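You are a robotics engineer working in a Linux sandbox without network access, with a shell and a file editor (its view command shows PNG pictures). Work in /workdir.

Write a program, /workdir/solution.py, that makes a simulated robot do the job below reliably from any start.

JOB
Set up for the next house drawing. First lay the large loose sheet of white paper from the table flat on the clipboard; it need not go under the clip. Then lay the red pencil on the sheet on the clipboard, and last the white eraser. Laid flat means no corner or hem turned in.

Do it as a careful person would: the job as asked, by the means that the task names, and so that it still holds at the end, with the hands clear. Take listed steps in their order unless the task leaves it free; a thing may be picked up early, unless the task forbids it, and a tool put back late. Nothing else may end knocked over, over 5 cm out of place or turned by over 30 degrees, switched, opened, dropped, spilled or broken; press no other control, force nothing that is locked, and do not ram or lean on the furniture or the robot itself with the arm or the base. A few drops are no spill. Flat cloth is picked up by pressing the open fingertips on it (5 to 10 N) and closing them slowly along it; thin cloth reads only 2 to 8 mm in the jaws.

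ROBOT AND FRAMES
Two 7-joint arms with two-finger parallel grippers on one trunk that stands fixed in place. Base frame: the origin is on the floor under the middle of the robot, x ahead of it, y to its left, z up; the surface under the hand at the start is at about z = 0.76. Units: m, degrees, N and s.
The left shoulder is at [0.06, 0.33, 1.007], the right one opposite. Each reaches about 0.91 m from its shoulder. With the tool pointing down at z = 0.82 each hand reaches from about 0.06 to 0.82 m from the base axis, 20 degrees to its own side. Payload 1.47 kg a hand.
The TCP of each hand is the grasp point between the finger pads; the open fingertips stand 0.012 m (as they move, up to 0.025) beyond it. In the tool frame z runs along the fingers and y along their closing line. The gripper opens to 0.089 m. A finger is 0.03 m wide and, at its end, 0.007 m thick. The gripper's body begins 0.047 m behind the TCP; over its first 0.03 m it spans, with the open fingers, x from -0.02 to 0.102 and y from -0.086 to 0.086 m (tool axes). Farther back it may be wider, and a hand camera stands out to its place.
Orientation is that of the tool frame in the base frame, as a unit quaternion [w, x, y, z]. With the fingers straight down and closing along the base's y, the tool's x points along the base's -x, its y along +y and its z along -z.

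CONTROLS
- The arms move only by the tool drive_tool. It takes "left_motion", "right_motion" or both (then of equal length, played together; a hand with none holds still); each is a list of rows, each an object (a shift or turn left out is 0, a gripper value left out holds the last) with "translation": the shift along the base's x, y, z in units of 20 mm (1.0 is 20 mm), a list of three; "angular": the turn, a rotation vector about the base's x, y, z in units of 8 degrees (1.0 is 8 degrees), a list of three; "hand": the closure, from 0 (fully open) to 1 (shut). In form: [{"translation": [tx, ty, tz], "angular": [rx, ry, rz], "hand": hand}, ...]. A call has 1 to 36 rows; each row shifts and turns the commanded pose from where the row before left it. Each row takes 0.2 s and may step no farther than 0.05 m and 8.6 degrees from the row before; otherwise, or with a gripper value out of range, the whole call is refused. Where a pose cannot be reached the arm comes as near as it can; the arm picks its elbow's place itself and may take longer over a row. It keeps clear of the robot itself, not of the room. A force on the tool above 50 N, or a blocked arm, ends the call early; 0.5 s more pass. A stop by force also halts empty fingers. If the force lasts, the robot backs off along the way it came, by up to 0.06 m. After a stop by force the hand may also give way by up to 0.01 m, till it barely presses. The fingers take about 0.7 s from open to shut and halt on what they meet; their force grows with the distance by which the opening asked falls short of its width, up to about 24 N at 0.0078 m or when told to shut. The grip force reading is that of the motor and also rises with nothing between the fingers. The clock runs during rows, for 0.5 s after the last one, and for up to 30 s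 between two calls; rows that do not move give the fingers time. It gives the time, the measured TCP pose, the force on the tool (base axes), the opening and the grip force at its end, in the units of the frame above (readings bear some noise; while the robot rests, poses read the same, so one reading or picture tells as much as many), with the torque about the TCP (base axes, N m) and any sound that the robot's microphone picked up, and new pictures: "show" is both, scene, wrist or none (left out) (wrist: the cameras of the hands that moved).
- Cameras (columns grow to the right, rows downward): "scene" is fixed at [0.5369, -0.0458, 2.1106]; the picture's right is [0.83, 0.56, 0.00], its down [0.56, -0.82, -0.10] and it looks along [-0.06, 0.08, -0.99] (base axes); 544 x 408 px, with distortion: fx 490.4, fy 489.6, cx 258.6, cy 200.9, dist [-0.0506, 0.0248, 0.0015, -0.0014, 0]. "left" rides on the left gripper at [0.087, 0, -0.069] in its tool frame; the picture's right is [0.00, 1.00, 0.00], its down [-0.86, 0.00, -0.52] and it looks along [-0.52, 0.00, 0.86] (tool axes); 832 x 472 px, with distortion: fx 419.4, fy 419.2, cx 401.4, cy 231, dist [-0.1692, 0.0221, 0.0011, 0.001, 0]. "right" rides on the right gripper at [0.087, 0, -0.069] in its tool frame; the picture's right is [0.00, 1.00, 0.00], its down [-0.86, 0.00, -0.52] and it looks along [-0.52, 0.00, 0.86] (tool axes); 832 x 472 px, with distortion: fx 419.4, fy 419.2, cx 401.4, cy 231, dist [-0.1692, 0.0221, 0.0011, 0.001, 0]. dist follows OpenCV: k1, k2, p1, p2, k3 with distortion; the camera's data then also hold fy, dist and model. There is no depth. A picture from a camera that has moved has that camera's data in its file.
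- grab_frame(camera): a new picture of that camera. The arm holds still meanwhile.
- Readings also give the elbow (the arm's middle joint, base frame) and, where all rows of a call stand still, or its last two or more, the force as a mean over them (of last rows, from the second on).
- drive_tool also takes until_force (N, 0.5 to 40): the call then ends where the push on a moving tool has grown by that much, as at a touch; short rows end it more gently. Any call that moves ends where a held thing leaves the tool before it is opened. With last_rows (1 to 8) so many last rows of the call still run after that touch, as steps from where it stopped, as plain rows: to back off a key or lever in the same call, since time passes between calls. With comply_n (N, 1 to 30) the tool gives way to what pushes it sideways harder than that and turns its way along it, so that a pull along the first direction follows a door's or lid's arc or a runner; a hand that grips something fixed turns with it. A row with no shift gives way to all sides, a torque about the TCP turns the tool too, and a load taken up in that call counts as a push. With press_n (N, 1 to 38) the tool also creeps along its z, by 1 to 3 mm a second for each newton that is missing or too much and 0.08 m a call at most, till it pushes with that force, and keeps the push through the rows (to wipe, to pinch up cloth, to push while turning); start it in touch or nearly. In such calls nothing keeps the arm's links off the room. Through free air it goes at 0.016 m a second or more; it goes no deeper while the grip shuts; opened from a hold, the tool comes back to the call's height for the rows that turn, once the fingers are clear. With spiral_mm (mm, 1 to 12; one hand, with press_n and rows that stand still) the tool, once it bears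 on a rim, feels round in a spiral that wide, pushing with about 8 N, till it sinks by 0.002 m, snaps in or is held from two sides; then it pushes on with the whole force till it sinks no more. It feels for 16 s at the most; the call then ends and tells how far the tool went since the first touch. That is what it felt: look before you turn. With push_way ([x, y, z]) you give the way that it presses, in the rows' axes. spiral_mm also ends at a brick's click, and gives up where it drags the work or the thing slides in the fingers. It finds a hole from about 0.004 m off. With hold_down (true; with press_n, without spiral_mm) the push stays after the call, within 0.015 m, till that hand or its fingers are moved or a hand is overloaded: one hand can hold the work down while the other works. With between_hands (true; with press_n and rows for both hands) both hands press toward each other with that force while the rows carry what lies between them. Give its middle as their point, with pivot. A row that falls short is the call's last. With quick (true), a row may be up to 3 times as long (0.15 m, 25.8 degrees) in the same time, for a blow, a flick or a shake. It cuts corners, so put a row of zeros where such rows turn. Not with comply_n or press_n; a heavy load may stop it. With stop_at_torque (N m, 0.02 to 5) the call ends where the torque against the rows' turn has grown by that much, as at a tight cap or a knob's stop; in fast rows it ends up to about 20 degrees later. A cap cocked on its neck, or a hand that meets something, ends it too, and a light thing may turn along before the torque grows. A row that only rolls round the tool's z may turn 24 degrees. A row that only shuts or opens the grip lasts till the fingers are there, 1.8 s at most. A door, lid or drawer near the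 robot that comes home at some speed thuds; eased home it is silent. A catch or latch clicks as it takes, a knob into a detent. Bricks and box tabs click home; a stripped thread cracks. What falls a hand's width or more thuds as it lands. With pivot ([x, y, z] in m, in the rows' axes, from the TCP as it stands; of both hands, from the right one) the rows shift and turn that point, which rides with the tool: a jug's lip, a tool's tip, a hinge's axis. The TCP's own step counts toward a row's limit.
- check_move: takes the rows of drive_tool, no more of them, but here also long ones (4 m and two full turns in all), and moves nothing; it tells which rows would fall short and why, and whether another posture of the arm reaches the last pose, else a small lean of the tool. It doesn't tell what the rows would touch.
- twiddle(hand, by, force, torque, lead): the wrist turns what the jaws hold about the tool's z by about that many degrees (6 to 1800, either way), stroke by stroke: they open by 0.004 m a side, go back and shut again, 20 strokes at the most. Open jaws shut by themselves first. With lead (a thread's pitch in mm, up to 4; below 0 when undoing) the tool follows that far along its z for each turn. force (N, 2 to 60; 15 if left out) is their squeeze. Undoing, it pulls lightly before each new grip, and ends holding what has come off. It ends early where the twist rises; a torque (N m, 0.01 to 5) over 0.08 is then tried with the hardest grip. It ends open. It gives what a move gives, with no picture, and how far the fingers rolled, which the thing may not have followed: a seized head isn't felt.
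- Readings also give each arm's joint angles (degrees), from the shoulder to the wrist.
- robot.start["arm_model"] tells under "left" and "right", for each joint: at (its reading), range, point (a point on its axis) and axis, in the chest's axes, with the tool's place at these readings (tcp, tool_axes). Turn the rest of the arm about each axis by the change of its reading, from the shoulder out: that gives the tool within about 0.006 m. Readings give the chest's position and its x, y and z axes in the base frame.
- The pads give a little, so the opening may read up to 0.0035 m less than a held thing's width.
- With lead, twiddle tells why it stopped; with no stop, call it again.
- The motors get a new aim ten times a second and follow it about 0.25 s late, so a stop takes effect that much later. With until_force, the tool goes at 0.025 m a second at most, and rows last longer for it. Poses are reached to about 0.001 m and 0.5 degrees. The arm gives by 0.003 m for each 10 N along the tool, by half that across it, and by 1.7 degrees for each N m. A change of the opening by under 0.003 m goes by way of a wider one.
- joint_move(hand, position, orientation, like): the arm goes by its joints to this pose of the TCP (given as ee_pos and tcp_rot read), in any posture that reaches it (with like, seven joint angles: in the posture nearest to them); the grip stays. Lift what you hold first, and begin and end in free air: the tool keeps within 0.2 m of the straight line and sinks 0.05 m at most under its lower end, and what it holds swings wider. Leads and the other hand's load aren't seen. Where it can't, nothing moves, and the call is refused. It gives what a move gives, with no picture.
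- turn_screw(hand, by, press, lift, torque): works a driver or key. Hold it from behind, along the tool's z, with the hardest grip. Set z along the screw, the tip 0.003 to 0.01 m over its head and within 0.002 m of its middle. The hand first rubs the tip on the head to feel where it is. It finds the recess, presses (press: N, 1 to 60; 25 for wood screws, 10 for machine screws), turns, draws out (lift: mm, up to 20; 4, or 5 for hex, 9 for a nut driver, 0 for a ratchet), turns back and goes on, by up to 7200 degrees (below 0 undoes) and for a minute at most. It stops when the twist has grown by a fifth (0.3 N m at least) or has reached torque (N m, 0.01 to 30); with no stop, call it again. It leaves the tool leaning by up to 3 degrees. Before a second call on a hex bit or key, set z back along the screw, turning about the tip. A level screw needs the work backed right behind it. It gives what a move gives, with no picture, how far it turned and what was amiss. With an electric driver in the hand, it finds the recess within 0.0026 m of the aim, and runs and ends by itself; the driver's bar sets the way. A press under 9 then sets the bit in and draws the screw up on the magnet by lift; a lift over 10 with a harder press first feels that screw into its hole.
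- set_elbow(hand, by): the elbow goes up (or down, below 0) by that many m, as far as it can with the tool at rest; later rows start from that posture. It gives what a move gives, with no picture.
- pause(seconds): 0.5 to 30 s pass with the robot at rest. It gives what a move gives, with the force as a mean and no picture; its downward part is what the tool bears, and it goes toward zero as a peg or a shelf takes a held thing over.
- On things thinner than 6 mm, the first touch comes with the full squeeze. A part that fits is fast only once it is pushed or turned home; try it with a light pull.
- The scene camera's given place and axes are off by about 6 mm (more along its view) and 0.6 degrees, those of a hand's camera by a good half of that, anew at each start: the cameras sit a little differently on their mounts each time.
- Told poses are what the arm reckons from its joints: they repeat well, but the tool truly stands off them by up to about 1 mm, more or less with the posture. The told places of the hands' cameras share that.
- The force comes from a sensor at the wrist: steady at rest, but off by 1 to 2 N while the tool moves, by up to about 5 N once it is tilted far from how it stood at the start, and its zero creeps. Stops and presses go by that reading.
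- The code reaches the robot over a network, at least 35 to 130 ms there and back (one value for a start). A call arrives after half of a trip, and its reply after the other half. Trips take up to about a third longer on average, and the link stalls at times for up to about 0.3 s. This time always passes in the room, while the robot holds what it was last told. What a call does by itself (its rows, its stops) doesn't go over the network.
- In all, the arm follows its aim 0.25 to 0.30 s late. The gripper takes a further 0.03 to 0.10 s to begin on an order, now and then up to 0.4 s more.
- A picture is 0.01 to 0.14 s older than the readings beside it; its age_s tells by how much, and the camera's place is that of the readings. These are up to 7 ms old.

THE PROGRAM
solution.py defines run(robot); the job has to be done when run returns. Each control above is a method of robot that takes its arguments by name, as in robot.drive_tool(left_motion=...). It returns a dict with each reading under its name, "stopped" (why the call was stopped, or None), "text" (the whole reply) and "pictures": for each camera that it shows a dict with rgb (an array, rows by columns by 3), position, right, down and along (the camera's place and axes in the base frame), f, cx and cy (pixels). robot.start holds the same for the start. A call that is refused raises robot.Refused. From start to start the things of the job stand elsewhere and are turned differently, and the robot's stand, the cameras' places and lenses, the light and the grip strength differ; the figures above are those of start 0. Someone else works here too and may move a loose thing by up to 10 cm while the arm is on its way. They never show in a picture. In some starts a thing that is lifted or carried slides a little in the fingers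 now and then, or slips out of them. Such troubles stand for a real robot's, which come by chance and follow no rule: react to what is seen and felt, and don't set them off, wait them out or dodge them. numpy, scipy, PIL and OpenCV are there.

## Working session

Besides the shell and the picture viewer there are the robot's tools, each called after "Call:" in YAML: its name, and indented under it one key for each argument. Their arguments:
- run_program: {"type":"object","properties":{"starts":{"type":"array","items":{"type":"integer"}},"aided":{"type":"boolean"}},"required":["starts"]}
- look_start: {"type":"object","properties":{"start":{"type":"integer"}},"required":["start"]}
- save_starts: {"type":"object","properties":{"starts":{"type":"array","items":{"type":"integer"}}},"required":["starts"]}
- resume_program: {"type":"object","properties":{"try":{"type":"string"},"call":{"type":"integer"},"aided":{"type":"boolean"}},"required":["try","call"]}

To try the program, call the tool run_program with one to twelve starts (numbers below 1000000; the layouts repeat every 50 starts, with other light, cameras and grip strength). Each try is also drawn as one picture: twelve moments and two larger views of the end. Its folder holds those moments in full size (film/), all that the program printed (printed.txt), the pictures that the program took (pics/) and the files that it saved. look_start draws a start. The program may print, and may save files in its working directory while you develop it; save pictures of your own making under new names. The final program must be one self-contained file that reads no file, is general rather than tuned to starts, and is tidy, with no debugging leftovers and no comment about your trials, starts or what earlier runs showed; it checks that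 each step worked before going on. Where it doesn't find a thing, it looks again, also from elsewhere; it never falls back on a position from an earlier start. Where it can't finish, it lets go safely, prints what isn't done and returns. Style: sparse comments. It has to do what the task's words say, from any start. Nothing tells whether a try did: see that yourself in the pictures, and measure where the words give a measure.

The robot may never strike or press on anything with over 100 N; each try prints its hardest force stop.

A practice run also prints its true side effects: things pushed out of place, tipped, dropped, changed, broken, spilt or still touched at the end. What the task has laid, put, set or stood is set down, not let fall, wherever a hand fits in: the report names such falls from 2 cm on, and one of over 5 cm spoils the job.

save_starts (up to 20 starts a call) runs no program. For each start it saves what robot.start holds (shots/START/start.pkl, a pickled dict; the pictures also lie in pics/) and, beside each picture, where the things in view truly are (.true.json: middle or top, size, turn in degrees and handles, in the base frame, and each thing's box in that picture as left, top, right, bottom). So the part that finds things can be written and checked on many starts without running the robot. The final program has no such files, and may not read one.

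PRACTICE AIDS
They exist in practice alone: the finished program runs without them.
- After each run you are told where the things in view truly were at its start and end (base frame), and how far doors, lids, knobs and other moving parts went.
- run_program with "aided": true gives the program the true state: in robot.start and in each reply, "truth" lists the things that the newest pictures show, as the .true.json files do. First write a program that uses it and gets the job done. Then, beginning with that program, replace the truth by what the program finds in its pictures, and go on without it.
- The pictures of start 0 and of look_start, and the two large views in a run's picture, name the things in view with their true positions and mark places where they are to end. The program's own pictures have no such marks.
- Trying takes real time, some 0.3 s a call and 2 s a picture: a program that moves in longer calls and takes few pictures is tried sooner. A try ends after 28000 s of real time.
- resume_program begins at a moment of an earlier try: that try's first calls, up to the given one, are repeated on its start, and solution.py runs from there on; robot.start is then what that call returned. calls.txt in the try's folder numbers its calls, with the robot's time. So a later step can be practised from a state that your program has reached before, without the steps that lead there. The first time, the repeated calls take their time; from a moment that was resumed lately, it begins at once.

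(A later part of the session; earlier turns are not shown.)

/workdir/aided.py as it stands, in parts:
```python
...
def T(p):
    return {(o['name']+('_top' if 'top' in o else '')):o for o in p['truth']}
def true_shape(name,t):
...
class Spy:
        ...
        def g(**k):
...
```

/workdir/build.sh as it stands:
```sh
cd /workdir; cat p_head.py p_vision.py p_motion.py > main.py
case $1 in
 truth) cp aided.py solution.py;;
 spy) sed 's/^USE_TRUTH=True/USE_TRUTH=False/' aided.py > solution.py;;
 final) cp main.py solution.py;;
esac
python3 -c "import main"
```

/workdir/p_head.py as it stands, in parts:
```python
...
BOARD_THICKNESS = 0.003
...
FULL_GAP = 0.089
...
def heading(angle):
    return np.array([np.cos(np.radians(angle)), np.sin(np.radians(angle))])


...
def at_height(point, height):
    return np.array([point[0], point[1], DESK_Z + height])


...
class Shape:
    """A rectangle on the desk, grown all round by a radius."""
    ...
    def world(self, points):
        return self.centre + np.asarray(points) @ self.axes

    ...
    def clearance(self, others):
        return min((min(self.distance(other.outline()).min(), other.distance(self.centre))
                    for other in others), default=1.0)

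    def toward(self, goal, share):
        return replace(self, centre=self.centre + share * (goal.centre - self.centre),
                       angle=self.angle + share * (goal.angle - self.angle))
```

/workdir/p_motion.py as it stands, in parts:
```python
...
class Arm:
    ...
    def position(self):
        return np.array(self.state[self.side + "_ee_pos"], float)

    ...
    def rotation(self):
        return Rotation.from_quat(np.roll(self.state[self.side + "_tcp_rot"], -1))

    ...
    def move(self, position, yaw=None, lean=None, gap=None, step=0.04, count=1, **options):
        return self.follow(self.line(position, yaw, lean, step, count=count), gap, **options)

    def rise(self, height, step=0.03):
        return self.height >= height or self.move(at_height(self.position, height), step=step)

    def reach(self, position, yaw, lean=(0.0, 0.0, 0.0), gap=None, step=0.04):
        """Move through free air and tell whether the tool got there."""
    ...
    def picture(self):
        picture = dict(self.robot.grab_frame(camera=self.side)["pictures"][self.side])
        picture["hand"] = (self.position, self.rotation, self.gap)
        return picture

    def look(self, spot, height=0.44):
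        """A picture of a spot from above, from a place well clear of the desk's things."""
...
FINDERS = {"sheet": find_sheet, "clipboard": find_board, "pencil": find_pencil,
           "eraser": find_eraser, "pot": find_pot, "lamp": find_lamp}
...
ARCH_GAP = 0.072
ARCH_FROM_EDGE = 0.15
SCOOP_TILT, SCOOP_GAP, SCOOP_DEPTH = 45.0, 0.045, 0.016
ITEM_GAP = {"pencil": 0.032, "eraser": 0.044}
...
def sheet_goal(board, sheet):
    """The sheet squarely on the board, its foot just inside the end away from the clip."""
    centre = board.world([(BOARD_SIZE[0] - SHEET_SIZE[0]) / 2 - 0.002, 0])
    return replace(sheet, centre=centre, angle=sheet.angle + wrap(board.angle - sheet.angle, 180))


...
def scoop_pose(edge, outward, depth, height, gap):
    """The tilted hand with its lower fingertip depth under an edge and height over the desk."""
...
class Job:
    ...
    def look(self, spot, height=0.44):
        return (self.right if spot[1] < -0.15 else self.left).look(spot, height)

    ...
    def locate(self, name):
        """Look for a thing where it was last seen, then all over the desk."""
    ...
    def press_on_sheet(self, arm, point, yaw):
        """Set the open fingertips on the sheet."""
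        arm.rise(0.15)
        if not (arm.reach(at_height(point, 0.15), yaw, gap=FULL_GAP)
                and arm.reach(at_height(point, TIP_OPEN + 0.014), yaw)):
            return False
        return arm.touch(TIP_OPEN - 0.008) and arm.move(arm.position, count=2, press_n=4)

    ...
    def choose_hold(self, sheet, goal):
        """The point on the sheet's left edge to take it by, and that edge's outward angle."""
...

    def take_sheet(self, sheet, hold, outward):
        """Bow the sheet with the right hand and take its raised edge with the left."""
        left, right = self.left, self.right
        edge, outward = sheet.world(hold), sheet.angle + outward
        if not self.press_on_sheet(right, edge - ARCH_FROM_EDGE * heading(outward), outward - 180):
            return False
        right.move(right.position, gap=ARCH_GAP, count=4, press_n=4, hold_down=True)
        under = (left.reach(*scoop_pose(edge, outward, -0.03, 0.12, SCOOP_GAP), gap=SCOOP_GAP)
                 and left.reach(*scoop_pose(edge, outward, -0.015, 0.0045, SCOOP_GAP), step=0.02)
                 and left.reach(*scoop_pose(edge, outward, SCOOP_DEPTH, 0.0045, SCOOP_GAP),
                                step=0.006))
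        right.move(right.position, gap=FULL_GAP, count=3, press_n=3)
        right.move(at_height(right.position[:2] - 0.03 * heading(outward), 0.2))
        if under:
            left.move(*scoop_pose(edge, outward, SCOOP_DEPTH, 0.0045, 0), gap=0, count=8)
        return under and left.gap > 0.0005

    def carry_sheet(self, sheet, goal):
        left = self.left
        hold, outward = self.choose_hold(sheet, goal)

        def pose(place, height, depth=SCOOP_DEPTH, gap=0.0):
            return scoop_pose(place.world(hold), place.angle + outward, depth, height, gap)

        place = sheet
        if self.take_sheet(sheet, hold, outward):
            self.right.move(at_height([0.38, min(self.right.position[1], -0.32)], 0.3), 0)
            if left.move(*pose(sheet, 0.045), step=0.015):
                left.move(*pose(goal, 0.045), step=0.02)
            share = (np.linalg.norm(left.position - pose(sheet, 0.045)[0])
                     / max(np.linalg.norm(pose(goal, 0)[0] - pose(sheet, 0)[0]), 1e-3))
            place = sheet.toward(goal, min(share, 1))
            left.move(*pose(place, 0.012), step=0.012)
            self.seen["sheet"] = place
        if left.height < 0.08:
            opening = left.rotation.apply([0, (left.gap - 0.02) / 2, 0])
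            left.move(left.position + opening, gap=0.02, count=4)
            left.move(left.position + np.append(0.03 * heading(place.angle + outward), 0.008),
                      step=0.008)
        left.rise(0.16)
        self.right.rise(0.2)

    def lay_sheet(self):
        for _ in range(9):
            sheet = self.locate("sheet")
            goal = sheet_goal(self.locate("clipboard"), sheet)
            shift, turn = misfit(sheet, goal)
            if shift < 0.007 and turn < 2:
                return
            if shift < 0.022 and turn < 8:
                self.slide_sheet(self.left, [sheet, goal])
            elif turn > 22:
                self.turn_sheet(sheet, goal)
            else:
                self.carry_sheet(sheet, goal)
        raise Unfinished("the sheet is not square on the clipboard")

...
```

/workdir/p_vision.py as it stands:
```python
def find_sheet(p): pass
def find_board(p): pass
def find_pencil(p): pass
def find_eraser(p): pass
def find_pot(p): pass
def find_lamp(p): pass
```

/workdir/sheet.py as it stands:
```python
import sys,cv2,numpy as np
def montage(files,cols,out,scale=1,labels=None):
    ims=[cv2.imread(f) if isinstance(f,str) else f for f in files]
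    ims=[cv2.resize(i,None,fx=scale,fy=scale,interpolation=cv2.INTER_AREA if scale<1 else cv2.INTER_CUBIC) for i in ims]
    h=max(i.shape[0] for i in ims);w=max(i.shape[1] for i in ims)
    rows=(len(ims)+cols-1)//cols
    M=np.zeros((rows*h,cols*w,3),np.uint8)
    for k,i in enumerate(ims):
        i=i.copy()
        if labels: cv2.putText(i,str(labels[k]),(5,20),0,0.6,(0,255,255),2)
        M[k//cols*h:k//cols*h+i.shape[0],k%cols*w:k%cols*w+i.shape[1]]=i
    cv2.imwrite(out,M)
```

Call:
run_program:
  starts: [1]
  aided: true

```text
start 1: the program crashed; ended at 3 s after 2 calls; force stops 0; side effects: none; picture: runs/009_start1/film.png
truly, at the start (base frame, m): scrap paper sheet middle [0.48, -0.29, 0.76], its own corners [[0.373, -0.437, 0.76], [0.583, -0.44, 0.76], [0.587, -0.143, 0.76], [0.377, -0.14, 0.76]], 100% lying open; clipboard top [0.553, 0.007, 0.763], turned 166.0 degrees; two B pencil middle [0.56, 0.176, 0.764], turned 176.0 degrees; eraser middle [0.495, 0.264, 0.766], turned -23.0 degrees; clipboard middle [0.575, -0.002, 0.764], turned 166.0 degrees; pencil pot middle [0.68, 0.257, 0.81], turned -90.0 degrees; wire clip middle [0.686, -0.03, 0.765], turned to -0.8 degrees (shut -1.0, open 75.0)
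truly, at the end (base frame, m): scrap paper sheet middle [0.48, -0.29, 0.76], its own corners [[0.373, -0.437, 0.76], [0.583, -0.44, 0.76], [0.587, -0.143, 0.76], [0.377, -0.14, 0.76]], 100% lying open; clipboard top [0.553, 0.007, 0.763], turned 166.0 degrees; two B pencil middle [0.56, 0.176, 0.764], turned 176.0 degrees; eraser middle [0.495, 0.264, 0.766], turned -23.0 degrees; pencil pot middle [0.68, 0.257, 0.81], turned -90.0 degrees; clipboard middle [0.575, -0.002, 0.764], turned 166.0 degrees; wire clip middle [0.686, -0.03, 0.765], turned to -0.8 degrees (shut -1.0, open 75.0)
truly, parts that move: wire clip turns from -1 (shut) to 75 (open) degrees: -0.8 at the start, -0.8 to -0.8 on the way, -0.8 at the end
1 3.2 survey/look/look r p[0.4596, -0.3196, 1.1462] F[-0.3, -0.3, 0.2] g0.0887 ez1.23 j7 -142.6   
2 survey/look/look/picture grab_frame {'camera': 'right'}
Traceback (most recent call last):
  File "solution.py", line 53, in run
    M.run(Spy(robot))
    ~~~~~^^^^^^^^^^^^
  File "/workdir/main.py", line 520, in run
    job.run()
    ~~~~~~~^^
  File "/workdir/main.py", line 511, in run
    self.survey()
    ~~~~~~~~~~~^^
  File "/workdir/main.py", line 261, in survey
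    pictures = [self.look(spot, height) for spot, height in SURVEY]
                ~~~~~~~~~^^^^^^^^^^^^^^
  File "/workdir/main.py", line 258, in look
    return (self.right if spot[1] < -0.15 else self.left).look(spot, height)
           ~~~~~~~~~~~~~~~~~~~~~~~~~~~~~~~~~~~~~~~~~~~~~~~~~~~^^^^^^^^^^^^^^
  File "/workdir/main.py", line 205, in look
    return self.picture()
           ~~~~~~~~~~~~^^
  File "/workdir/main.py", line 190, in picture
    picture = dict(self.robot.grab_frame(camera=self.side)["pictures"][self.side])
                   ~~~~~~~~~~~~~~~~~~~~~^^^^^^^^^^^^^^^^^^
  File "solution.py", line 38, in g
    if h!='scene': rec.update(pos=l[h+'_ee_pos'],rot=l[h+'_tcp_rot'],gap=l[h+'_finger_gap'])
                                  ~^^^^^^^^^^^^^
KeyError: 'right_ee_pos'
```

```bash
cd /workdir; d=$(ls -d runs/* | tail -1); ls $d $d/pics | tr '\n' ' '; head -70 $d/printed.txt | cut -c1-210
```

```text
runs/009_start1: calls.txt film film.png pics printed.txt solution.py  runs/009_start1/pics: 000_left.json 000_left.png 000_right.json 000_right.png 000_scene.json 000_scene.png 002_right.json 002_right.png 1 3.2 survey/look/look r p[0.4596, -0.3196, 1.1462] F[-0.3, -0.3, 0.2] g0.0887 ez1.23 j7 -142.6   
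2 survey/look/look/picture grab_frame {'camera': 'right'}
Traceback (most recent call last):
  File "solution.py", line 53, in run
    M.run(Spy(robot))
    ~~~~~^^^^^^^^^^^^
  File "/workdir/main.py", line 520, in run
    job.run()
    ~~~~~~~^^
  File "/workdir/main.py", line 511, in run
    self.survey()
    ~~~~~~~~~~~^^
  File "/workdir/main.py", line 261, in survey
    pictures = [self.look(spot, height) for spot, height in SURVEY]
                ~~~~~~~~~^^^^^^^^^^^^^^
  File "/workdir/main.py", line 258, in look
    return (self.right if spot[1] < -0.15 else self.left).look(spot, height)
           ~~~~~~~~~~~~~~~~~~~~~~~~~~~~~~~~~~~~~~~~~~~~~~~~~~~^^^^^^^^^^^^^^
  File "/workdir/main.py", line 205, in look
    return self.picture()
           ~~~~~~~~~~~~^^
  File "/workdir/main.py", line 190, in picture
    picture = dict(self.robot.grab_frame(camera=self.side)["pictures"][self.side])
                   ~~~~~~~~~~~~~~~~~~~~~^^^^^^^^^^^^^^^^^^
  File "solution.py", line 38, in g
    if h!='scene': rec.update(pos=l[h+'_ee_pos'],rot=l[h+'_tcp_rot'],gap=l[h+'_finger_gap'])
                                  ~^^^^^^^^^^^^^
KeyError: 'right_ee_pos'
```

```bash
cd /workdir; python3 - <<'E'
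s=open('aided.py').read()
s=s.replace("                    if h!='scene': rec.update(pos=l[h+'_ee_pos'],rot=l[h+'_tcp_rot'],gap=l[h+'_finger_gap'])\n","")
open('aided.py','w').write(s)
s=open('p_motion.py').read()
s=s.replace('''        picture = dict(self.robot.grab_frame(camera=self.side)["pictures"][self.side])
        picture["hand"] = (self.position, self.rotation, self.gap)
        return picture
''','''        return self.robot.grab_frame(camera=self.side)["pictures"][self.side]
''')
open('p_motion.py','w').write(s)
E
sh build.sh truth
```

```text
(no output)
```

Call:
run_program:
  starts: [1]
  aided: true

```text
start 1: the program ran to its end; ended at 134 s after 95 calls; force stops 0; side effects: none; picture: runs/010_start1/film.png
truly, at the start (base frame, m): scrap paper sheet middle [0.48, -0.29, 0.76], its own corners [[0.373, -0.437, 0.76], [0.583, -0.44, 0.76], [0.587, -0.143, 0.76], [0.377, -0.14, 0.76]], 100% lying open; clipboard top [0.553, 0.007, 0.763], turned 166.0 degrees; two B pencil middle [0.56, 0.176, 0.764], turned 176.0 degrees; eraser middle [0.495, 0.264, 0.766], turned -23.0 degrees; clipboard middle [0.575, -0.002, 0.764], turned 166.0 degrees; pencil pot middle [0.68, 0.257, 0.81], turned -90.0 degrees; wire clip middle [0.686, -0.03, 0.765], turned to -0.8 degrees (shut -1.0, open 75.0)
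truly, at the end (base frame, m): scrap paper sheet middle [0.553, 0.002, 0.764], its own corners [[0.672, -0.135, 0.768], [0.722, 0.069, 0.769], [0.433, 0.139, 0.763], [0.384, -0.065, 0.763]], 100% lying open; clipboard top [0.553, 0.007, 0.763], turned 166.0 degrees; two B pencil middle [0.544, -0.027, 0.767], turned 166.0 degrees; eraser middle [0.561, 0.036, 0.769], turned -13.0 degrees; clipboard middle [0.575, -0.002, 0.764], turned 166.0 degrees; hard pencil middle [0.573, -0.55, 0.764], turned -8.0 degrees; soft pencil middle [0.568, -0.585, 0.764], turned 3.0 degrees; pencil pot middle [0.68, 0.257, 0.81], turned -90.0 degrees
truly, parts that move: wire clip turns from -1 (shut) to 75 (open) degrees: -0.8 at the start, -0.8 to -0.8 on the way, -0.8 at the end; lamp switch turns from -10 (shut) to 10 (open) degrees: 10 at the start, 10 to 10 on the way, 10 at the end; ink pad lid turns from 0 (shut) to 172 (open) degrees: 172 at the start, 172 to 172 on the way, 172 at the end; lamp head turns from -25 (shut) to 20 (open) degrees: 0 at the start, 0 to 0 on the way, 0 at the end
 lay_item/locate/look/look/picture grab_frame {'camera': 'left'}
75 110.3 lay_item/pick/locate/look/look l p[0.465, 0.2639, 1.1112] F[-0.2, -0.2, 0.3] g0.0887 ez1.27 j7 -149.6   
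76 lay_item/pick/locate/look/look/picture grab_frame {'camera': 'left'}
77 lay_item/pick/choose_grasp/can_reach every row is in reach
78 112.3 lay_item/pick/reach l p[0.4945, 0.2641, 0.8998] F[0.1, -0.1, 0.0] g0.0887 ez1.23 j7 -160.1   
79 lay_item/pick/picture grab_frame {'camera': 'left'}
80 113.5 lay_item/pick l p[0.4955, 0.2644, 0.8793] F[0.1, 0.2, -0.4] g0.0435 ez1.23 j7 -159.2   
81 114.5 lay_item/pick/reach l p[0.4945, 0.2635, 0.803] F[0.1, 0.0, -0.4] g0.0435 ez1.21 j7 -155.4   
82 116.6 lay_item/pick/touch l p[0.4947, 0.2638, 0.784] F[-0.2, 0.6, 1.1] g0.0435 ez1.20 j7 -154.1 STOP stopped in row 7 (left hand): the force on the tool changed by as much as was asked; the commanded pose now li  
83 117.4 lay_item/pick l p[0.4947, 0.2636, 0.7851] F[0.1, 0.1, 0.0] g0.0435 ez1.20 j7 -154.1   
84 120.0 lay_item/pick l p[0.4954, 0.2636, 0.7855] F[-0.9, 0.2, 2.7] g0.0199 ez1.20 j7 -154.3   
85 121.0 lay_item/carry_item l p[0.4949, 0.264, 0.825] F[0.4, -0.2, -0.2] g0.0199 ez1.22 j7 -157.1   
      >> eraser [0.495, 0.264, 0.806] -23.0  
86 123.5 lay_item/carry_item l p[0.5599, 0.0361, 0.8244] F[0.0, 0.1, -0.3] g0.0199 ez1.17 j7 -132.8   
      >> eraser [0.56, 0.037, 0.805] -14.0  
87 124.5 lay_item/carry_item l p[0.5594, 0.0352, 0.8013] F[-0.3, -0.3, 0.1] g0.0199 ez1.16 j7 -131.8   
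      >> eraser [0.56, 0.036, 0.782] -13.0  
88 126.3 lay_item/carry_item/touch l p[0.5607, 0.0354, 0.7894] F[0.2, 0.0, 0.3] g0.0199 ez1.16 j7 -131.4 STOP stopped in row 6 (left hand): the force on the tool changed by as much as was asked; the commanded pose now li  
      >> eraser [0.561, 0.036, 0.77] -13.0  
89 127.1 lay_item/carry_item l p[0.5607, 0.0356, 0.7903] F[0.2, -0.1, -0.2] g0.0199 ez1.15 j7 -131.5   
90 129.1 lay_item/carry_item l p[0.5608, 0.0356, 0.7904] F[0.0, 0.1, -0.1] g0.0359 ez1.15 j7 -131.5   
91 130.5 lay_item/carry_item l p[0.5603, 0.0357, 0.8392] F[0.0, 0.0, -0.2] g0.0359 ez1.18 j7 -133.5   
92 131.7 lay_item/carry_item/rise l p[0.5602, 0.0363, 0.9003] F[0.2, 0.2, 0.0] g0.0359 ez1.20 j7 -136.1   
93 132.5 lay_item/locate/look/look/rise l p[0.5604, 0.0361, 0.9102] F[0.1, 0.0, -0.3] g0.0359 ez1.20 j7 -136.5   
94 134.3 lay_item/locate/look/look l p[0.4764, 0.0354, 1.1193] F[0.1, 0.4, -0.4] g0.0883 ez1.25 j7 -126.8   
95 lay_item/locate/look/look/picture grab_frame {'camera': 'left'}
```

```bash
cd /workdir; d=$(ls -d runs/* | tail -1); ls $d $d/pics | tr '\n' ' '; head -90 $d/printed.txt | cut -c1-170
```

```text
runs/010_start1: calls.txt film film.png pics printed.txt solution.py truth_002.json truth_004.json truth_006.json truth_008.json truth_010.json truth_020.json truth_021.json truth_041.json truth_042.json truth_052.json truth_053.json truth_055.json truth_058.json truth_074.json truth_076.json truth_079.json truth_095.json  runs/010_start1/pics: 000_left.json 000_left.png 000_right.json 000_right.png 000_scene.json 000_scene.png 002_right.json 002_right.png 004_left.json 004_left.png 007_left.json 007_left.png 009_right.json 009_right.png 011_left.json 011_left.png 024_right.json 024_right.png 025_left.json 025_left.png 052_left.json 052_left.png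 053_left.json 053_left.png 065_left.json 065_left.png 066_left.json 066_left.png 068_left.json 068_left.png 072_left.json 072_left.png 092_left.json 092_left.png 094_left.json 094_left.png 098_left.json 098_left.png 117_left.json 117_left.png 1 3.3 survey/look/look r p[0.4606, -0.3191, 1.1461] F[0.0, 0.0, -0.2] g0.0887 ez1.23 j7 -142.7   
2 survey/look/look/picture grab_frame {'camera': 'right'}
3 4.8 survey/look/look l p[0.3606, 0.2803, 1.1266] F[-0.6, 0.2, 0.2] g0.0887 ez1.29 j7 -157.9   
4 survey/look/look/picture grab_frame {'camera': 'left'}
5 7.0 survey/look/look l p[0.4413, 0.0291, 1.1464] F[-0.2, -0.1, -0.2] g0.0887 ez1.26 j7 -152.6   
6 survey/look/look/picture grab_frame {'camera': 'left'}
7 8.1 lay_sheet/locate/look/look r p[0.4622, -0.2909, 1.1083] F[0.2, -0.1, 0.2] g0.0887 ez1.22 j7 -138.7   
8 lay_sheet/locate/look/look/picture grab_frame {'camera': 'right'}
9 9.2 lay_sheet/locate/look/look l p[0.4787, 0.0004, 1.1224] F[0.2, 0.4, -0.3] g0.0887 ez1.26 j7 -151.3   
10 lay_sheet/locate/look/look/picture grab_frame {'camera': 'left'}
11 12.9 lay_sheet/turn_sheet/slide_sheet/press_on_sheet/reach r p[0.4792, -0.2894, 0.9102] F[0.0, 0.0, -0.1] g0.0887 ez1.24 j7 -65.8   
12 14.2 lay_sheet/turn_sheet/slide_sheet/press_on_sheet/reach r p[0.4798, -0.29, 0.7878] F[0.1, -0.3, 0.3] g0.0887 ez1.22 j7 -59.4   
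13 16.0 lay_sheet/turn_sheet/slide_sheet/press_on_sheet/touch r p[0.4806, -0.2901, 0.7731] F[0.3, 0.2, 0.7] g0.0887 ez1.22 j7 -58.0 STOP stopped in row 6 (right hand): th
14 17.1 lay_sheet/turn_sheet/slide_sheet/press_on_sheet r p[0.4808, -0.2901, 0.773] F[-1.0, -0.5, 4.9] g0.0887 ez1.22 j7 -58.0   
15 18.2 lay_sheet/turn_sheet/slide_sheet r p[0.4813, -0.299, 0.7733] F[0.4, 1.3, 4.5] g0.0891 ez1.22 j7 -58.4   
      >> scrap paper sheet [0.481, -0.298, 0.76]  0.76 1.0
16 21.5 lay_sheet/turn_sheet/slide_sheet r p[0.4806, -0.3001, 0.7732] F[0.1, -0.1, 4.5] g0.0891 ez1.18 j7 -130.4   
17 23.1 lay_sheet/turn_sheet/slide_sheet/rise r p[0.4805, -0.3001, 0.9083] F[0.2, 0.1, 0.1] g0.0887 ez1.21 j7 -137.9   
18 23.9 lay_sheet/locate/look/look/rise r p[0.4806, -0.2997, 0.9107] F[0.1, 0.0, -0.1] g0.0887 ez1.21 j7 -138.0   
19 25.4 lay_sheet/locate/look/look r p[0.4622, -0.3002, 1.1069] F[0.1, 0.0, -0.5] g0.0887 ez1.25 j7 -147.5   
20 lay_sheet/locate/look/look/picture grab_frame {'camera': 'right'}
21 lay_sheet/locate/look/look/picture grab_frame {'camera': 'left'}
22 29.2 lay_sheet/carry_sheet/take_sheet/press_on_sheet/reach r p[0.4165, -0.332, 0.9104] F[0.2, 0.0, 0.1] g0.0887 ez1.27 j7 -51.7   
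23 30.8 lay_sheet/carry_sheet/take_sheet/press_on_sheet/reach r p[0.4176, -0.3313, 0.7876] F[0.1, 0.0, 0.4] g0.0887 ez1.29 j7 -59.4   
24 32.5 lay_sheet/carry_sheet/take_sheet/press_on_sheet/touch r p[0.418, -0.3316, 0.7731] F[0.2, 0.3, 0.8] g0.0887 ez1.29 j7 -56.8 STOP stopped in row 6 (right hand): the
25 33.5 lay_sheet/carry_sheet/take_sheet/press_on_sheet r p[0.4183, -0.3316, 0.773] F[-1.1, -0.2, 4.4] g0.0887 ez1.29 j7 -56.7   
26 35.7 lay_sheet/carry_sheet/take_sheet r p[0.4188, -0.3308, 0.7789] F[-1.3, 1.0, 8.8] g0.0728 ez1.29 j7 -58.3   
      >> scrap paper sheet [0.479, -0.301, 0.764]  0.787 0.98
27 38.7 lay_sheet/carry_sheet/take_sheet/reach l p[0.4608, -0.1545, 0.9195] F[0.5, 0.4, 0.4] g0.0448 ez1.23 j7 -174.7   
28 41.3 lay_sheet/carry_sheet/take_sheet/reach l p[0.4596, -0.1687, 0.8034] F[0.4, 0.1, 0.3] g0.0448 ez1.14 j7 -163.8   
29 43.3 lay_sheet/carry_sheet/take_sheet/reach l p[0.451, -0.1987, 0.8025] F[0.8, 0.6, 0.4] g0.0452 ez1.13 j7 -154.7   
30 45.1 lay_sheet/carry_sheet/take_sheet r p[0.4181, -0.3311, 0.7741] F[0.2, 0.0, 0.2] g0.0887 ez1.29 j7 -56.7   
31 46.7 lay_sheet/carry_sheet/take_sheet r p[0.4101, -0.36, 0.9608] F[0.4, 0.1, -0.1] g0.0887 ez1.26 j7 -54.9   
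32 49.5 lay_sheet/carry_sheet/take_sheet l p[0.4543, -0.1839, 0.7878] F[0.5, 0.3, 0.4] g0.0015 ez1.12 j7 -156.7   
      >> scrap paper sheet [0.48, -0.305, 0.762]  0.776 1.0
33 52.9 lay_sheet/carry_sheet r p[0.3803, -0.3607, 1.0594] F[0.3, 0.3, -0.3] g0.0887 ez1.18 j7 -142.6   
34 54.1 lay_sheet/carry_sheet l p[0.4544, -0.1831, 0.8276] F[0.7, 0.3, -0.3] g0.0015 ez1.14 j7 -154.1   
      >> scrap paper sheet [0.484, -0.293, 0.772]  0.815 0.96
35 58.0 lay_sheet/carry_sheet l p[0.5263, 0.1206, 0.8288] F[0.5, 0.0, 0.1] g0.0015 ez1.09 j7 -164.5   
      >> scrap paper sheet [0.555, 0.009, 0.775]  0.817 0.96
36 59.3 lay_sheet/carry_sheet l p[0.5268, 0.1201, 0.7939] F[0.3, 0.0, 0.3] g0.0015 ez1.07 j7 -166.1   
      >> scrap paper sheet [0.554, 0.001, 0.766]  0.782 1.0
37 60.7 lay_sheet/carry_sheet l p[0.5258, 0.1136, 0.8006] F[0.6, 0.0, 0.4] g0.0203 ez1.08 j7 -165.1   
      >> scrap paper sheet [0.554, -0.008, 0.766]  0.777 1.0
38 62.1 lay_sheet/carry_sheet l p[0.5323, 0.143, 0.809] F[0.5, 0.1, 0.4] g0.0203 ez1.07 j7 -165.2   
39 63.5 lay_sheet/carry_sheet/rise l p[0.533, 0.1429, 0.9199] F[0.5, 0.5, 0.2] g0.0203 ez1.11 j7 -160.7   
40 65.7 lay_sheet/locate/look/look l p[0.4739, 0.0021, 1.119] F[-0.2, -0.4, 0.6] g0.0887 ez1.24 j7 -122.9   
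41 lay_sheet/locate/look/look/picture grab_frame {'camera': 'left'}
42 lay_sheet/locate/look/look/picture grab_frame {'camera': 'left'}
43 67.7 lay_sheet/slide_sheet/press_on_sheet/reach l p[0.5553, -0.0045, 0.9081] F[0.2, -0.6, -0.2] g0.0887 ez1.19 j7 -116.9   
44 68.5 lay_sheet/slide_sheet/press_on_sheet/reach l p[0.5533, -0.006, 0.9114] F[0.0, 0.0, 0.2] g0.0887 ez1.19 j7 -116.9   
45 69.9 lay_sheet/slide_sheet/press_on_sheet/reach l p[0.5544, -0.0056, 0.7866] F[0.2, -0.1, 0.2] g0.0887 ez1.15 j7 -112.8   
46 71.5 lay_sheet/slide_sheet/press_on_sheet/touch l p[0.5545, -0.0049, 0.7767] F[0.1, -0.1, 0.6] g0.0887 ez1.15 j7 -112.5 STOP stopped in row 5 (left hand): the force on
47 72.5 lay_sheet/slide_sheet/press_on_sheet l p[0.5548, -0.0052, 0.7766] F[-0.3, 0.4, 3.4] g0.0887 ez1.15 j7 -112.5   
48 73.7 lay_sheet/slide_sheet l p[0.5532, 0.0031, 0.7763] F[0.2, -1.0, 5.6] g0.0891 ez1.15 j7 -115.9   
      >> scrap paper sheet [0.552, 0.002, 0.765]  0.772 1.0
49 75.3 lay_sheet/slide_sheet/rise l p[0.5531, 0.0049, 0.9076] F[0.1, -0.2, 0.0] g0.0887 ez1.20 j7 -121.6   
50 76.1 lay_sheet/locate/look/look/rise l p[0.5531, 0.0046, 0.9095] F[0.3, -0.1, 0.0] g0.0887 ez1.20 j7 -121.7   
51 78.0 lay_sheet/locate/look/look l p[0.4746, 0.0036, 1.1189] F[0.2, -0.3, 0.1] g0.0887 ez1.24 j7 -123.9   
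52 lay_sheet/locate/look/look/picture grab_frame {'camera': 'left'}
53 lay_sheet/locate/look/look/picture grab_frame {'camera': 'left'}
54 79.8 lay_item/pick/locate/look/look l p[0.4759, 0.1745, 1.1194] F[0.0, -0.5, 0.3] g0.0887 ez1.27 j7 -139.6   
55 lay_item/pick/locate/look/look/picture grab_frame {'camera': 'left'}
56 lay_item/pick/choose_grasp/can_reach every row is in reach
57 81.7 lay_item/pick/reach l p[0.5609, 0.1773, 0.8995] F[0.2, 0.1, 0.0] g0.0887 ez1.22 j7 -138.4   
58 lay_item/pick/picture grab_frame {'camera': 'left'}
59 83.0 lay_item/pick l p[0.5594, 0.1763, 0.88] F[0.0, 0.0, -0.2] g0.0325 ez1.22 j7 -137.2   
60 84.0 lay_item/pick/reach l p[0.5606, 0.1757, 0.8035] F[0.1, -0.5, 0.1] g0.0325 ez1.19 j7 -133.5   
61 86.0 lay_item/pick/touch l p[0.5605, 0.1756, 0.785] F[-0.2, -0.1, 1.0] g0.0325 ez1.19 j7 -132.5 STOP stopped in row 7 (left hand): the force on the tool changed by as 
62 86.8 lay_item/pick l p[0.5606, 0.1757, 0.7859] F[0.2, -0.1, 0.0] g0.0325 ez1.19 j7 -132.5   
63 94.3 lay_item/pick l p[0.5606, 0.1757, 0.7859] F[0.1, 0.0, 0.1] g0.008 ez1.19 j7 -132.5   
64 95.3 lay_item/carry_item l p[0.5607, 0.176, 0.8254] F[0.1, 0.2, -0.2] g0.008 ez1.20 j7 -134.8   
      >> two B pencil [0.56, 0.176, 0.803] 176.0  
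65 97.9 lay_item/carry_item l p[0.5441, -0.0279, 0.825] F[0.1, -0.1, -0.1] g0.008 ez1.16 j7 -128.7   
      >> two B pencil [0.543, -0.027, 0.803] 166.0  
66 98.9 lay_item/carry_item l p[0.5433, -0.0275, 0.8017] F[-0.1, 0.1, -0.1] g0.008 ez1.15 j7 -127.9   
      >> two B pencil [0.543, -0.027, 0.779] 166.0  
67 100.6 lay_item/carry_item/touch l p[0.5446, -0.0275, 0.7892] F[0.1, -0.3, 0.8] g0.008 ez1.15 j7 -127.7 STOP stopped in row 6 (left hand): the force on the tool changed
      >> two B pencil [0.544, -0.027, 0.767] 166.0  
68 101.4 lay_item/carry_item l p[0.5444, -0.0272, 0.7898] F[0.1, 0.0, 0.4] g0.008 ez1.15 j7 -127.7   
69 103.0 lay_item/carry_item l p[0.5443, -0.0272, 0.7899] F[0.1, -0.1, -0.1] g0.0239 ez1.15 j7 -127.7   
70 104.4 lay_item/carry_item l p[0.5445, -0.0277, 0.8398] F[0.3, 0.0, -0.2] g0.0239 ez1.17 j7 -129.9   
71 105.6 lay_item/carry_item/rise l p[0.5447, -0.0276, 0.9002] F[0.1, 0.0, -0.1] g0.0239 ez1.19 j7 -132.3   
72 106.4 lay_item/locate/look/look/rise l p[0.5447, -0.0274, 0.9098] F[0.1, -0.1, 0.0] g0.0239 ez1.19 j7 -132.7   
73 108.2 lay_item/locate/look/look l p[0.4735, 0.0002, 1.1172] F[0.1, 0.1, -0.1] g0.0887 ez1.24 j7 -124.0   
74 lay_item/locate/look/look/picture grab_frame {'camera': 'left'}
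75 110.3 lay_item/pick/locate/look/look l p[0.465, 0.2639, 1.1112] F[-0.2, -0.2, 0.3] g0.0887 ez1.27 j7 -149.6   
76 lay_item/pick/locate/look/look/picture grab_frame {'camera': 'left'}
77 lay_item/pick/choose_grasp/can_reach every row is in reach
78 112.3 lay_item/pick/reach l p[0.4945, 0.2641, 0.8998] F[0.1, -0.1, 0.0] g0.0887 ez1.23 j7 -160.1   
```

View /workdir/runs/010_start1/film.png

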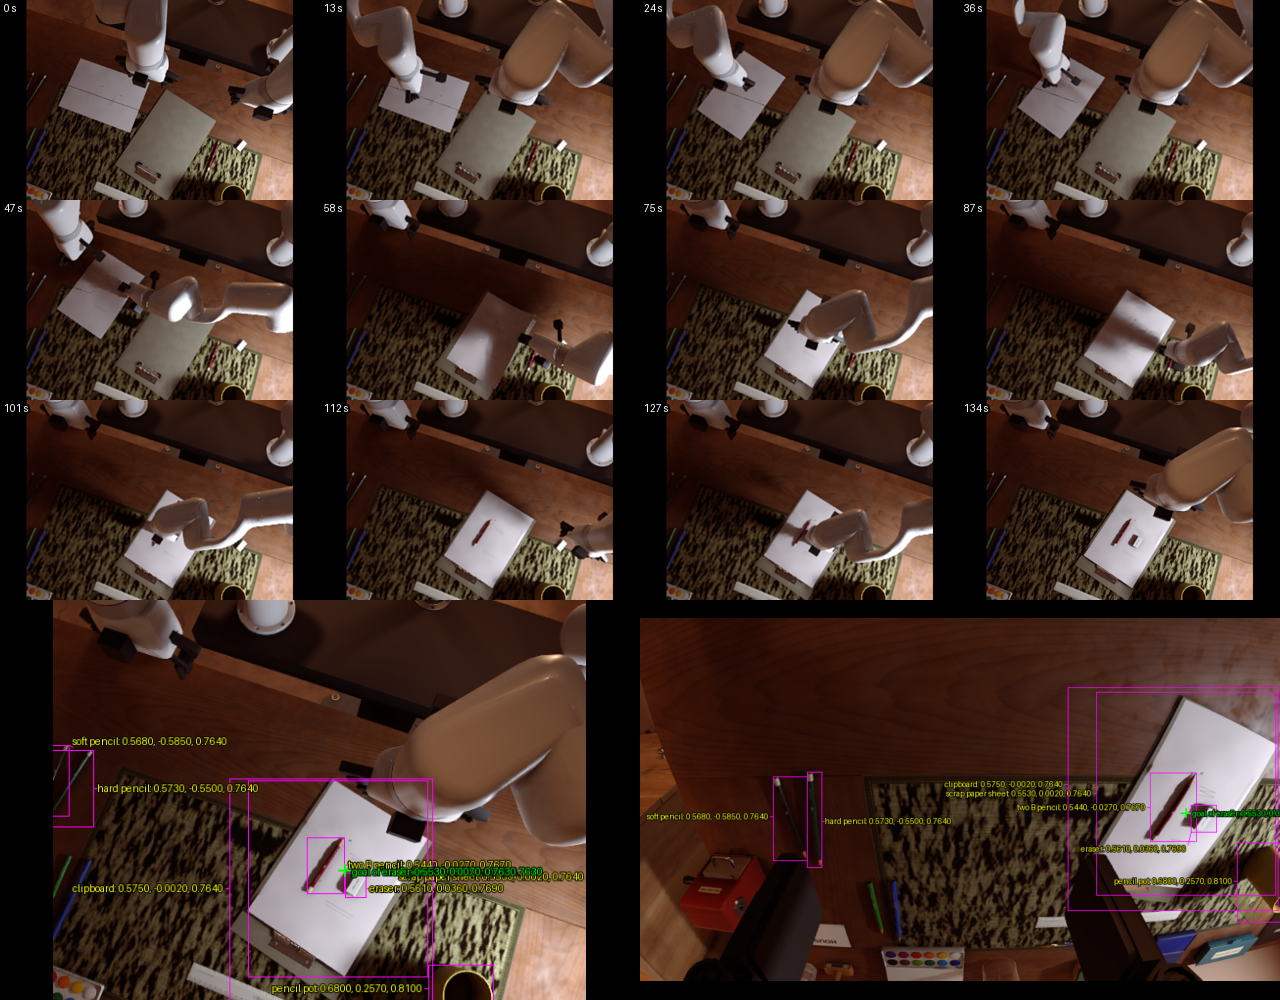

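```bash
cd /workdir; python3 -c "
from sheet import *
n=['002_right','004_left','007_left','052_left','072_left','098_left','094_left','117_left']
montage([f'runs/010_start1/pics/{i}.png' for i in n],2,'v/w.png',0.8,n)
"
```

```text
(no output)
```

View /workdir/v/w.png

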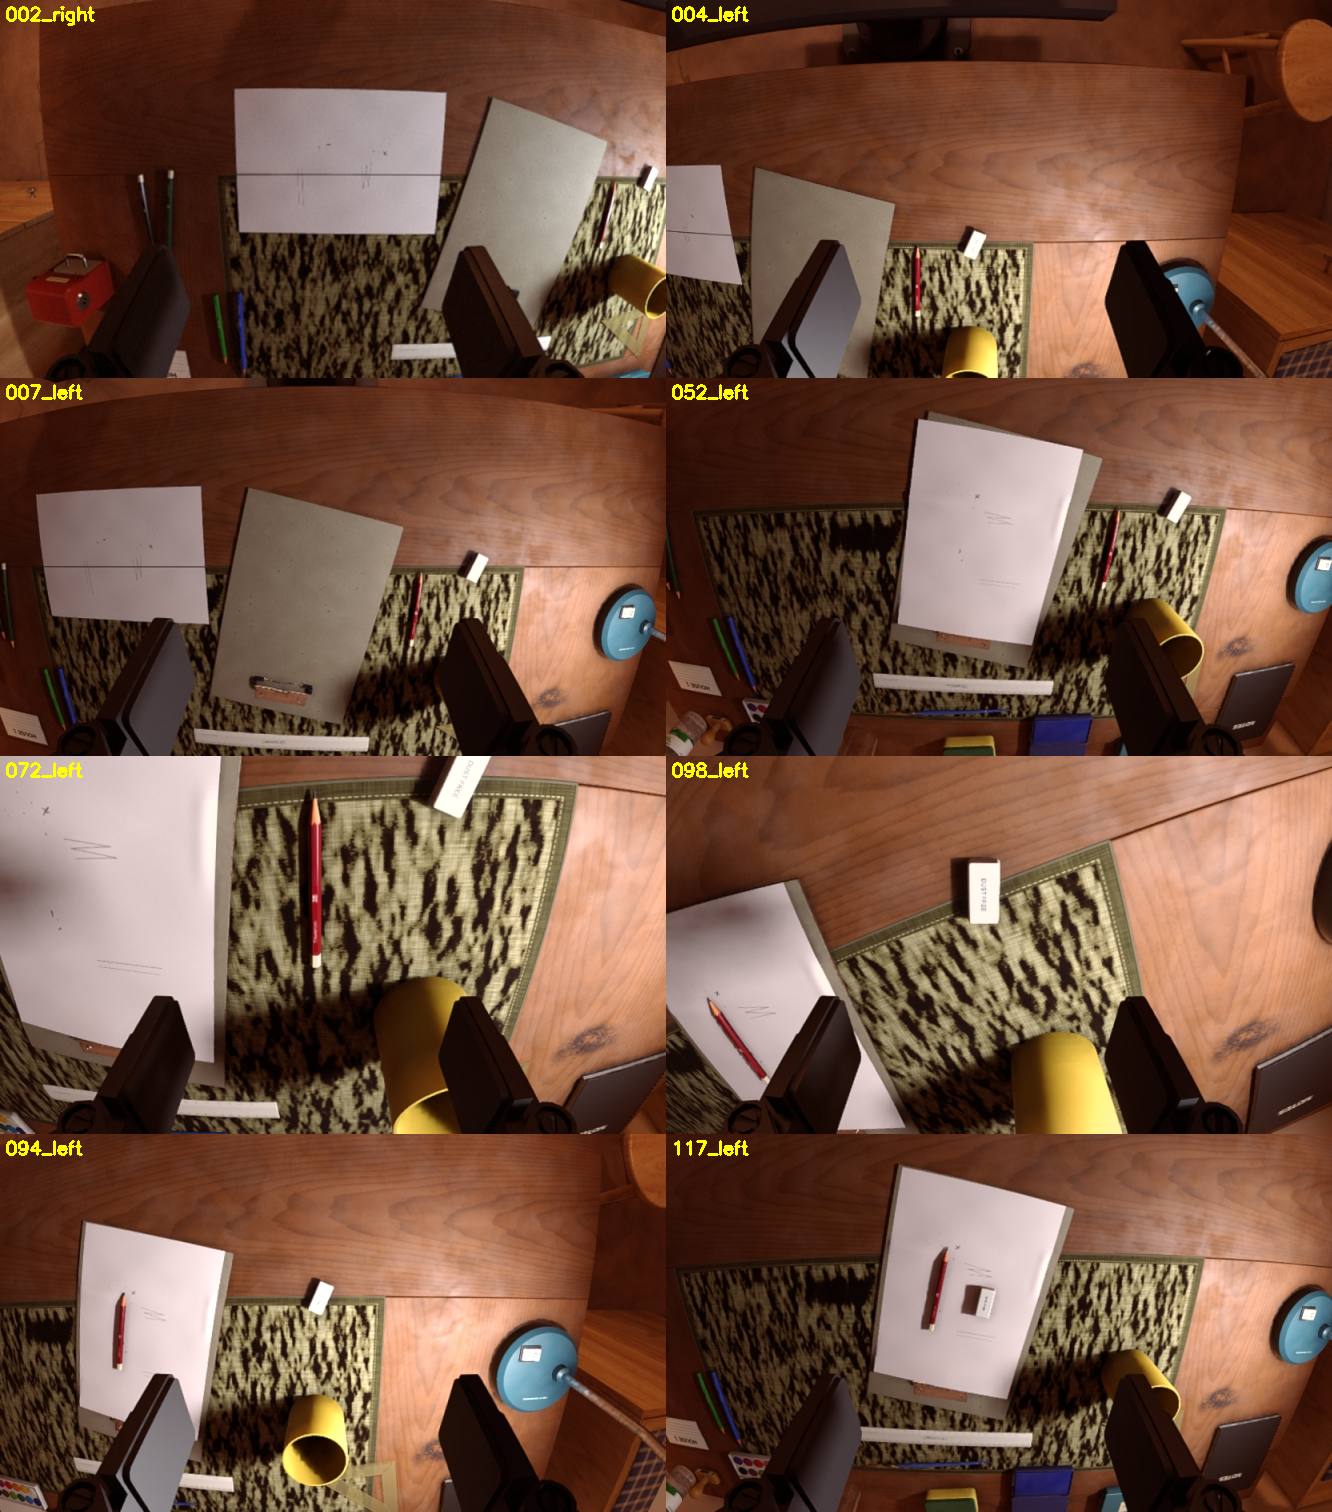

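```bash
cd /workdir; python3 - <<'E'
s=open('p_motion.py').read()
a=s.index("    def take_sheet(self"); b=s.index("    def lay_sheet(self")
s=s[:a]+'''    def take_sheet(self, sheet, hold, outward):
        """Bow the sheet with the right hand and take its raised edge with the left.

        Gives the sheet's place then, and whether the left hand has it."""
        left, right = self.left, self.right
        board = self.seen["clipboard"]
        angle = sheet.angle + outward
        way = heading(angle)
        if not self.press_on_sheet(right, sheet.world(hold) - ARCH_FROM_EDGE * way, angle - 180):
            return sheet, False

        def room(shift):
            return Shape(sheet.world(hold) - shift * way, angle, (0.04, 0.03)).clearance([board])

        shift = next((s for s in (0, 0.01, 0.02, 0.03) if room(s) > 0.002), None)
        low = 0.002 + (BOARD_THICKNESS if shift is None else 0)
        if shift:
            right.move(right.position - np.append(shift * way, 0), step=0.008, press_n=4)
            sheet = replace(sheet, centre=sheet.centre - shift * way)
        right.move(right.position, gap=ARCH_GAP, count=6, press_n=4, hold_down=True)

        def pose(depth, height, gap=SCOOP_GAP):
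            return scoop_pose(sheet.world(hold), angle, depth, height, gap)

        under = (left.reach(*pose(-0.03, 0.12), gap=SCOOP_GAP)
                 and left.reach(*pose(-0.012, low + 0.004), step=0.02)
                 and left.reach(*pose(0, low), step=0.006)
                 and left.reach(*pose(SCOOP_DEPTH, low), step=0.004))
        right.move(right.position, gap=FULL_GAP, count=6, press_n=4, hold_down=True)
        if under:
            left.move(*pose(SCOOP_DEPTH, low + RISE, 0), gap=0, count=8)
        right.move(at_height(right.position[:2] - 0.03 * way, 0.2))
        return sheet, under and left.gap > 0.0005

    def carry_sheet(self, sheet, goal):
        left = self.left
        hold, outward = self.choose_hold(sheet, goal)

        def pose(place, height):
            return scoop_pose(place.world(hold), place.angle + outward, SCOOP_DEPTH, height, 0)

        sheet, held = self.take_sheet(sheet, hold, outward)
        place = sheet
        if held:
            self.right.move(at_height([0.38, min(self.right.position[1], -0.32)], 0.3), 0)
            if left.move(*pose(sheet, 0.045), step=0.015):
                left.move(*pose(goal, 0.045), step=0.02)
            share = (np.linalg.norm(left.position - pose(sheet, 0.045)[0])
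                     / max(np.linalg.norm(pose(goal, 0)[0] - pose(sheet, 0)[0]), 1e-3))
            place = sheet.toward(goal, min(share, 1))
            left.move(*pose(place, 0.014), step=0.012)
        self.seen["sheet"] = place
        if left.height < 0.08:
            opening = left.rotation.apply([0, (left.gap - 0.02) / 2, 0])
            left.move(left.position + opening, gap=0.02, count=4)
            left.move(left.position + np.append(0.03 * heading(place.angle + outward), 0.004),
                      step=0.008)
        left.rise(0.16)
        self.right.rise(0.2)

'''+s[b:]
s=s.replace("SCOOP_TILT, SCOOP_GAP, SCOOP_DEPTH = 45.0, 0.045, 0.016","SCOOP_TILT, SCOOP_GAP, SCOOP_DEPTH = 50.0, 0.045, 0.017\nRISE = 0.008")
s=s.replace("return self.height >= height or","return self.height >= height - 0.005 or")
open('p_motion.py','w').write(s)
E
sh build.sh truth
cat > solution.py <<'E'
import sys; sys.path.insert(0,'/workdir')
import aided as A, main as M, numpy as np
def run(robot):
    r=A.Spy(robot)
    for n in M.FINDERS: M.FINDERS[n]=(lambda p,*a,n=n,**k:A.true_shape(n,A.T(p)))
    r.start=robot.pause(seconds=0.5)
    j=M.Job(r)
    p=j.left.picture()
    for n,f in M.FINDERS.items():
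        if f(p): j.seen[n]=f(p)
    s=j.seen['sheet']; g=M.sheet_goal(j.seen['clipboard'],s)
    j.carry_sheet(s,g)
    s=j.locate('sheet'); print('misfit',s.centre-g.centre,s.angle-g.angle)
    j.left.look(s.centre,0.28)
E
```

```text
(no output)
```

Call:
resume_program:
  try: "010_start1"
  call: 21
  aided: true

```text
start 1: the program ran to its end; ended at 68 s after 25 calls; force stops 0; side effects: none; picture: runs/011_start1/film.png
truly, at the start (base frame, m): scrap paper sheet middle [0.48, -0.29, 0.76], its own corners [[0.373, -0.437, 0.76], [0.583, -0.44, 0.76], [0.587, -0.143, 0.76], [0.377, -0.14, 0.76]], 100% lying open; clipboard top [0.553, 0.007, 0.763], turned 166.0 degrees; two B pencil middle [0.56, 0.176, 0.764], turned 176.0 degrees; eraser middle [0.495, 0.264, 0.766], turned -23.0 degrees; clipboard middle [0.575, -0.002, 0.764], turned 166.0 degrees; pencil pot middle [0.68, 0.257, 0.81], turned -90.0 degrees; wire clip middle [0.686, -0.03, 0.765], turned to -0.8 degrees (shut -1.0, open 75.0)
truly, at the end (base frame, m): scrap paper sheet middle [0.551, 0.004, 0.764], its own corners [[0.666, -0.137, 0.768], [0.721, 0.066, 0.77], [0.435, 0.144, 0.763], [0.38, -0.058, 0.763]], 100% lying open; clipboard top [0.553, 0.007, 0.763], turned 166.0 degrees; two B pencil middle [0.56, 0.176, 0.764], turned 176.0 degrees; eraser middle [0.495, 0.264, 0.766], turned -23.0 degrees; clipboard middle [0.575, -0.002, 0.764], turned 166.0 degrees; pencil pot middle [0.68, 0.257, 0.81], turned -90.0 degrees; long ruler middle [0.811, -0.04, 0.761], turned 88.0 degrees; hard pencil middle [0.573, -0.55, 0.764], turned -8.0 degrees; soft pencil middle [0.568, -0.585, 0.764], turned 3.0 degrees; art brush middle [0.873, -0.07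, 0.765], turned -87.0 degrees
truly, parts that move: wire clip turns from -1 (shut) to 75 (open) degrees: -0.8 at the start, -0.8 to -0.8 on the way, -0.8 at the end; shavings drawer slides from 0 (shut) to 50 (open) mm: 0 at the start, 0 to 0 on the way, 0 at the end; ink pad lid turns from 0 (shut) to 172 (open) degrees: 172 at the start, 172 to 172 on the way, 172 at the end; lamp switch turns from -10 (shut) to 10 (open) degrees: 10 at the start, 10 to 10 on the way, 10 at the end
0.2, 0.3, 0.1] g0.0887 ez1.27 j7 -54.1   
4 33.5 carry_sheet/take_sheet/press_on_sheet/touch r p[0.4691, -0.3432, 0.773] F[0.1, -0.2, 1.6] g0.0887 ez1.27 j7 -51.0 STOP stopped in row 6 (right hand): the force on the tool changed by as much as was asked; the commanded pose now l  
5 34.5 carry_sheet/take_sheet/press_on_sheet r p[0.4691, -0.3433, 0.7729] F[0.4, 0.1, 4.9] g0.0887 ez1.27 j7 -51.0   
6 36.9 carry_sheet/take_sheet r p[0.4697, -0.3434, 0.7793] F[0.2, 0.4, 5.3] g0.0712 ez1.27 j7 -52.0   
      >> scrap paper sheet [0.481, -0.301, 0.764]  0.787 0.96
7 40.0 carry_sheet/take_sheet/reach l p[0.5131, -0.166, 0.9195] F[0.4, 0.2, 0.3] g0.0448 ez1.19 j7 -175.2   
8 42.6 carry_sheet/take_sheet/reach l p[0.5101, -0.1811, 0.8045] F[0.4, 0.2, 0.2] g0.0448 ez1.09 j7 -164.8   
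9 43.8 carry_sheet/take_sheet/reach l p[0.5071, -0.1933, 0.8012] F[0.5, 0.0, 0.2] g0.0448 ez1.08 j7 -160.2   
10 45.4 carry_sheet/take_sheet/reach l p[0.503, -0.21, 0.8009] F[0.4, 0.0, 0.2] g0.0448 ez1.08 j7 -159.5   
11 47.2 carry_sheet/take_sheet r p[0.4689, -0.3436, 0.7729] F[0.4, 0.5, 3.1] g0.0887 ez1.27 j7 -50.9   
12 49.5 carry_sheet/take_sheet l p[0.5055, -0.1977, 0.7925] F[0.2, -1.9, 0.4] g0.0015 ez1.07 j7 -160.4   
13 51.1 carry_sheet/take_sheet r p[0.4613, -0.373, 0.959] F[0.4, 0.0, 0.3] g0.0887 ez1.28 j7 -61.0   
14 54.5 carry_sheet r p[0.3803, -0.3733, 1.0599] F[0.6, 0.2, -0.2] g0.0887 ez1.19 j7 -145.3   
15 55.7 carry_sheet l p[0.5063, -0.1956, 0.8261] F[0.5, 0.1, 0.2] g0.0015 ez1.09 j7 -158.4   
      >> scrap paper sheet [0.481, -0.29, 0.776]  0.821 0.95
16 59.5 carry_sheet l p[0.5786, 0.1085, 0.826] F[0.5, -0.1, 0.5] g0.0015 ez1.04 j7 -167.5   
      >> scrap paper sheet [0.553, 0.014, 0.778]  0.821 0.96
17 60.7 carry_sheet l p[0.5783, 0.1078, 0.7957] F[0.5, 0.0, 0.5] g0.0015 ez1.04 j7 -168.3   
      >> scrap paper sheet [0.551, 0.006, 0.767]  0.79 1.0
18 62.1 carry_sheet l p[0.5768, 0.102, 0.8042] F[0.5, 0.2, 0.3] g0.0203 ez1.04 j7 -167.4   
19 63.5 carry_sheet l p[0.5839, 0.1311, 0.8075] F[0.3, 0.2, 0.2] g0.0203 ez1.04 j7 -169.7   
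20 64.9 carry_sheet/rise l p[0.5836, 0.1312, 0.92] F[0.3, 0.2, 0.2] g0.0203 ez1.09 j7 -164.3   
21 66.9 locate/look/look l p[0.476, 0.0043, 1.1185] F[1.3, 0.2, -0.5] g0.0887 ez1.23 j7 -123.3   
22 locate/look/look/picture grab_frame {'camera': 'left'}
misfit [-1.69805043e-03  6.48354534e-05] -1.3483100410538782
23 68.3 look l p[0.4866, 0.0036, 0.9711] F[0.5, -0.2, 0.1] g0.0887 ez1.24 j7 -118.6   
24 look/picture grab_frame {'camera': 'left'}
```

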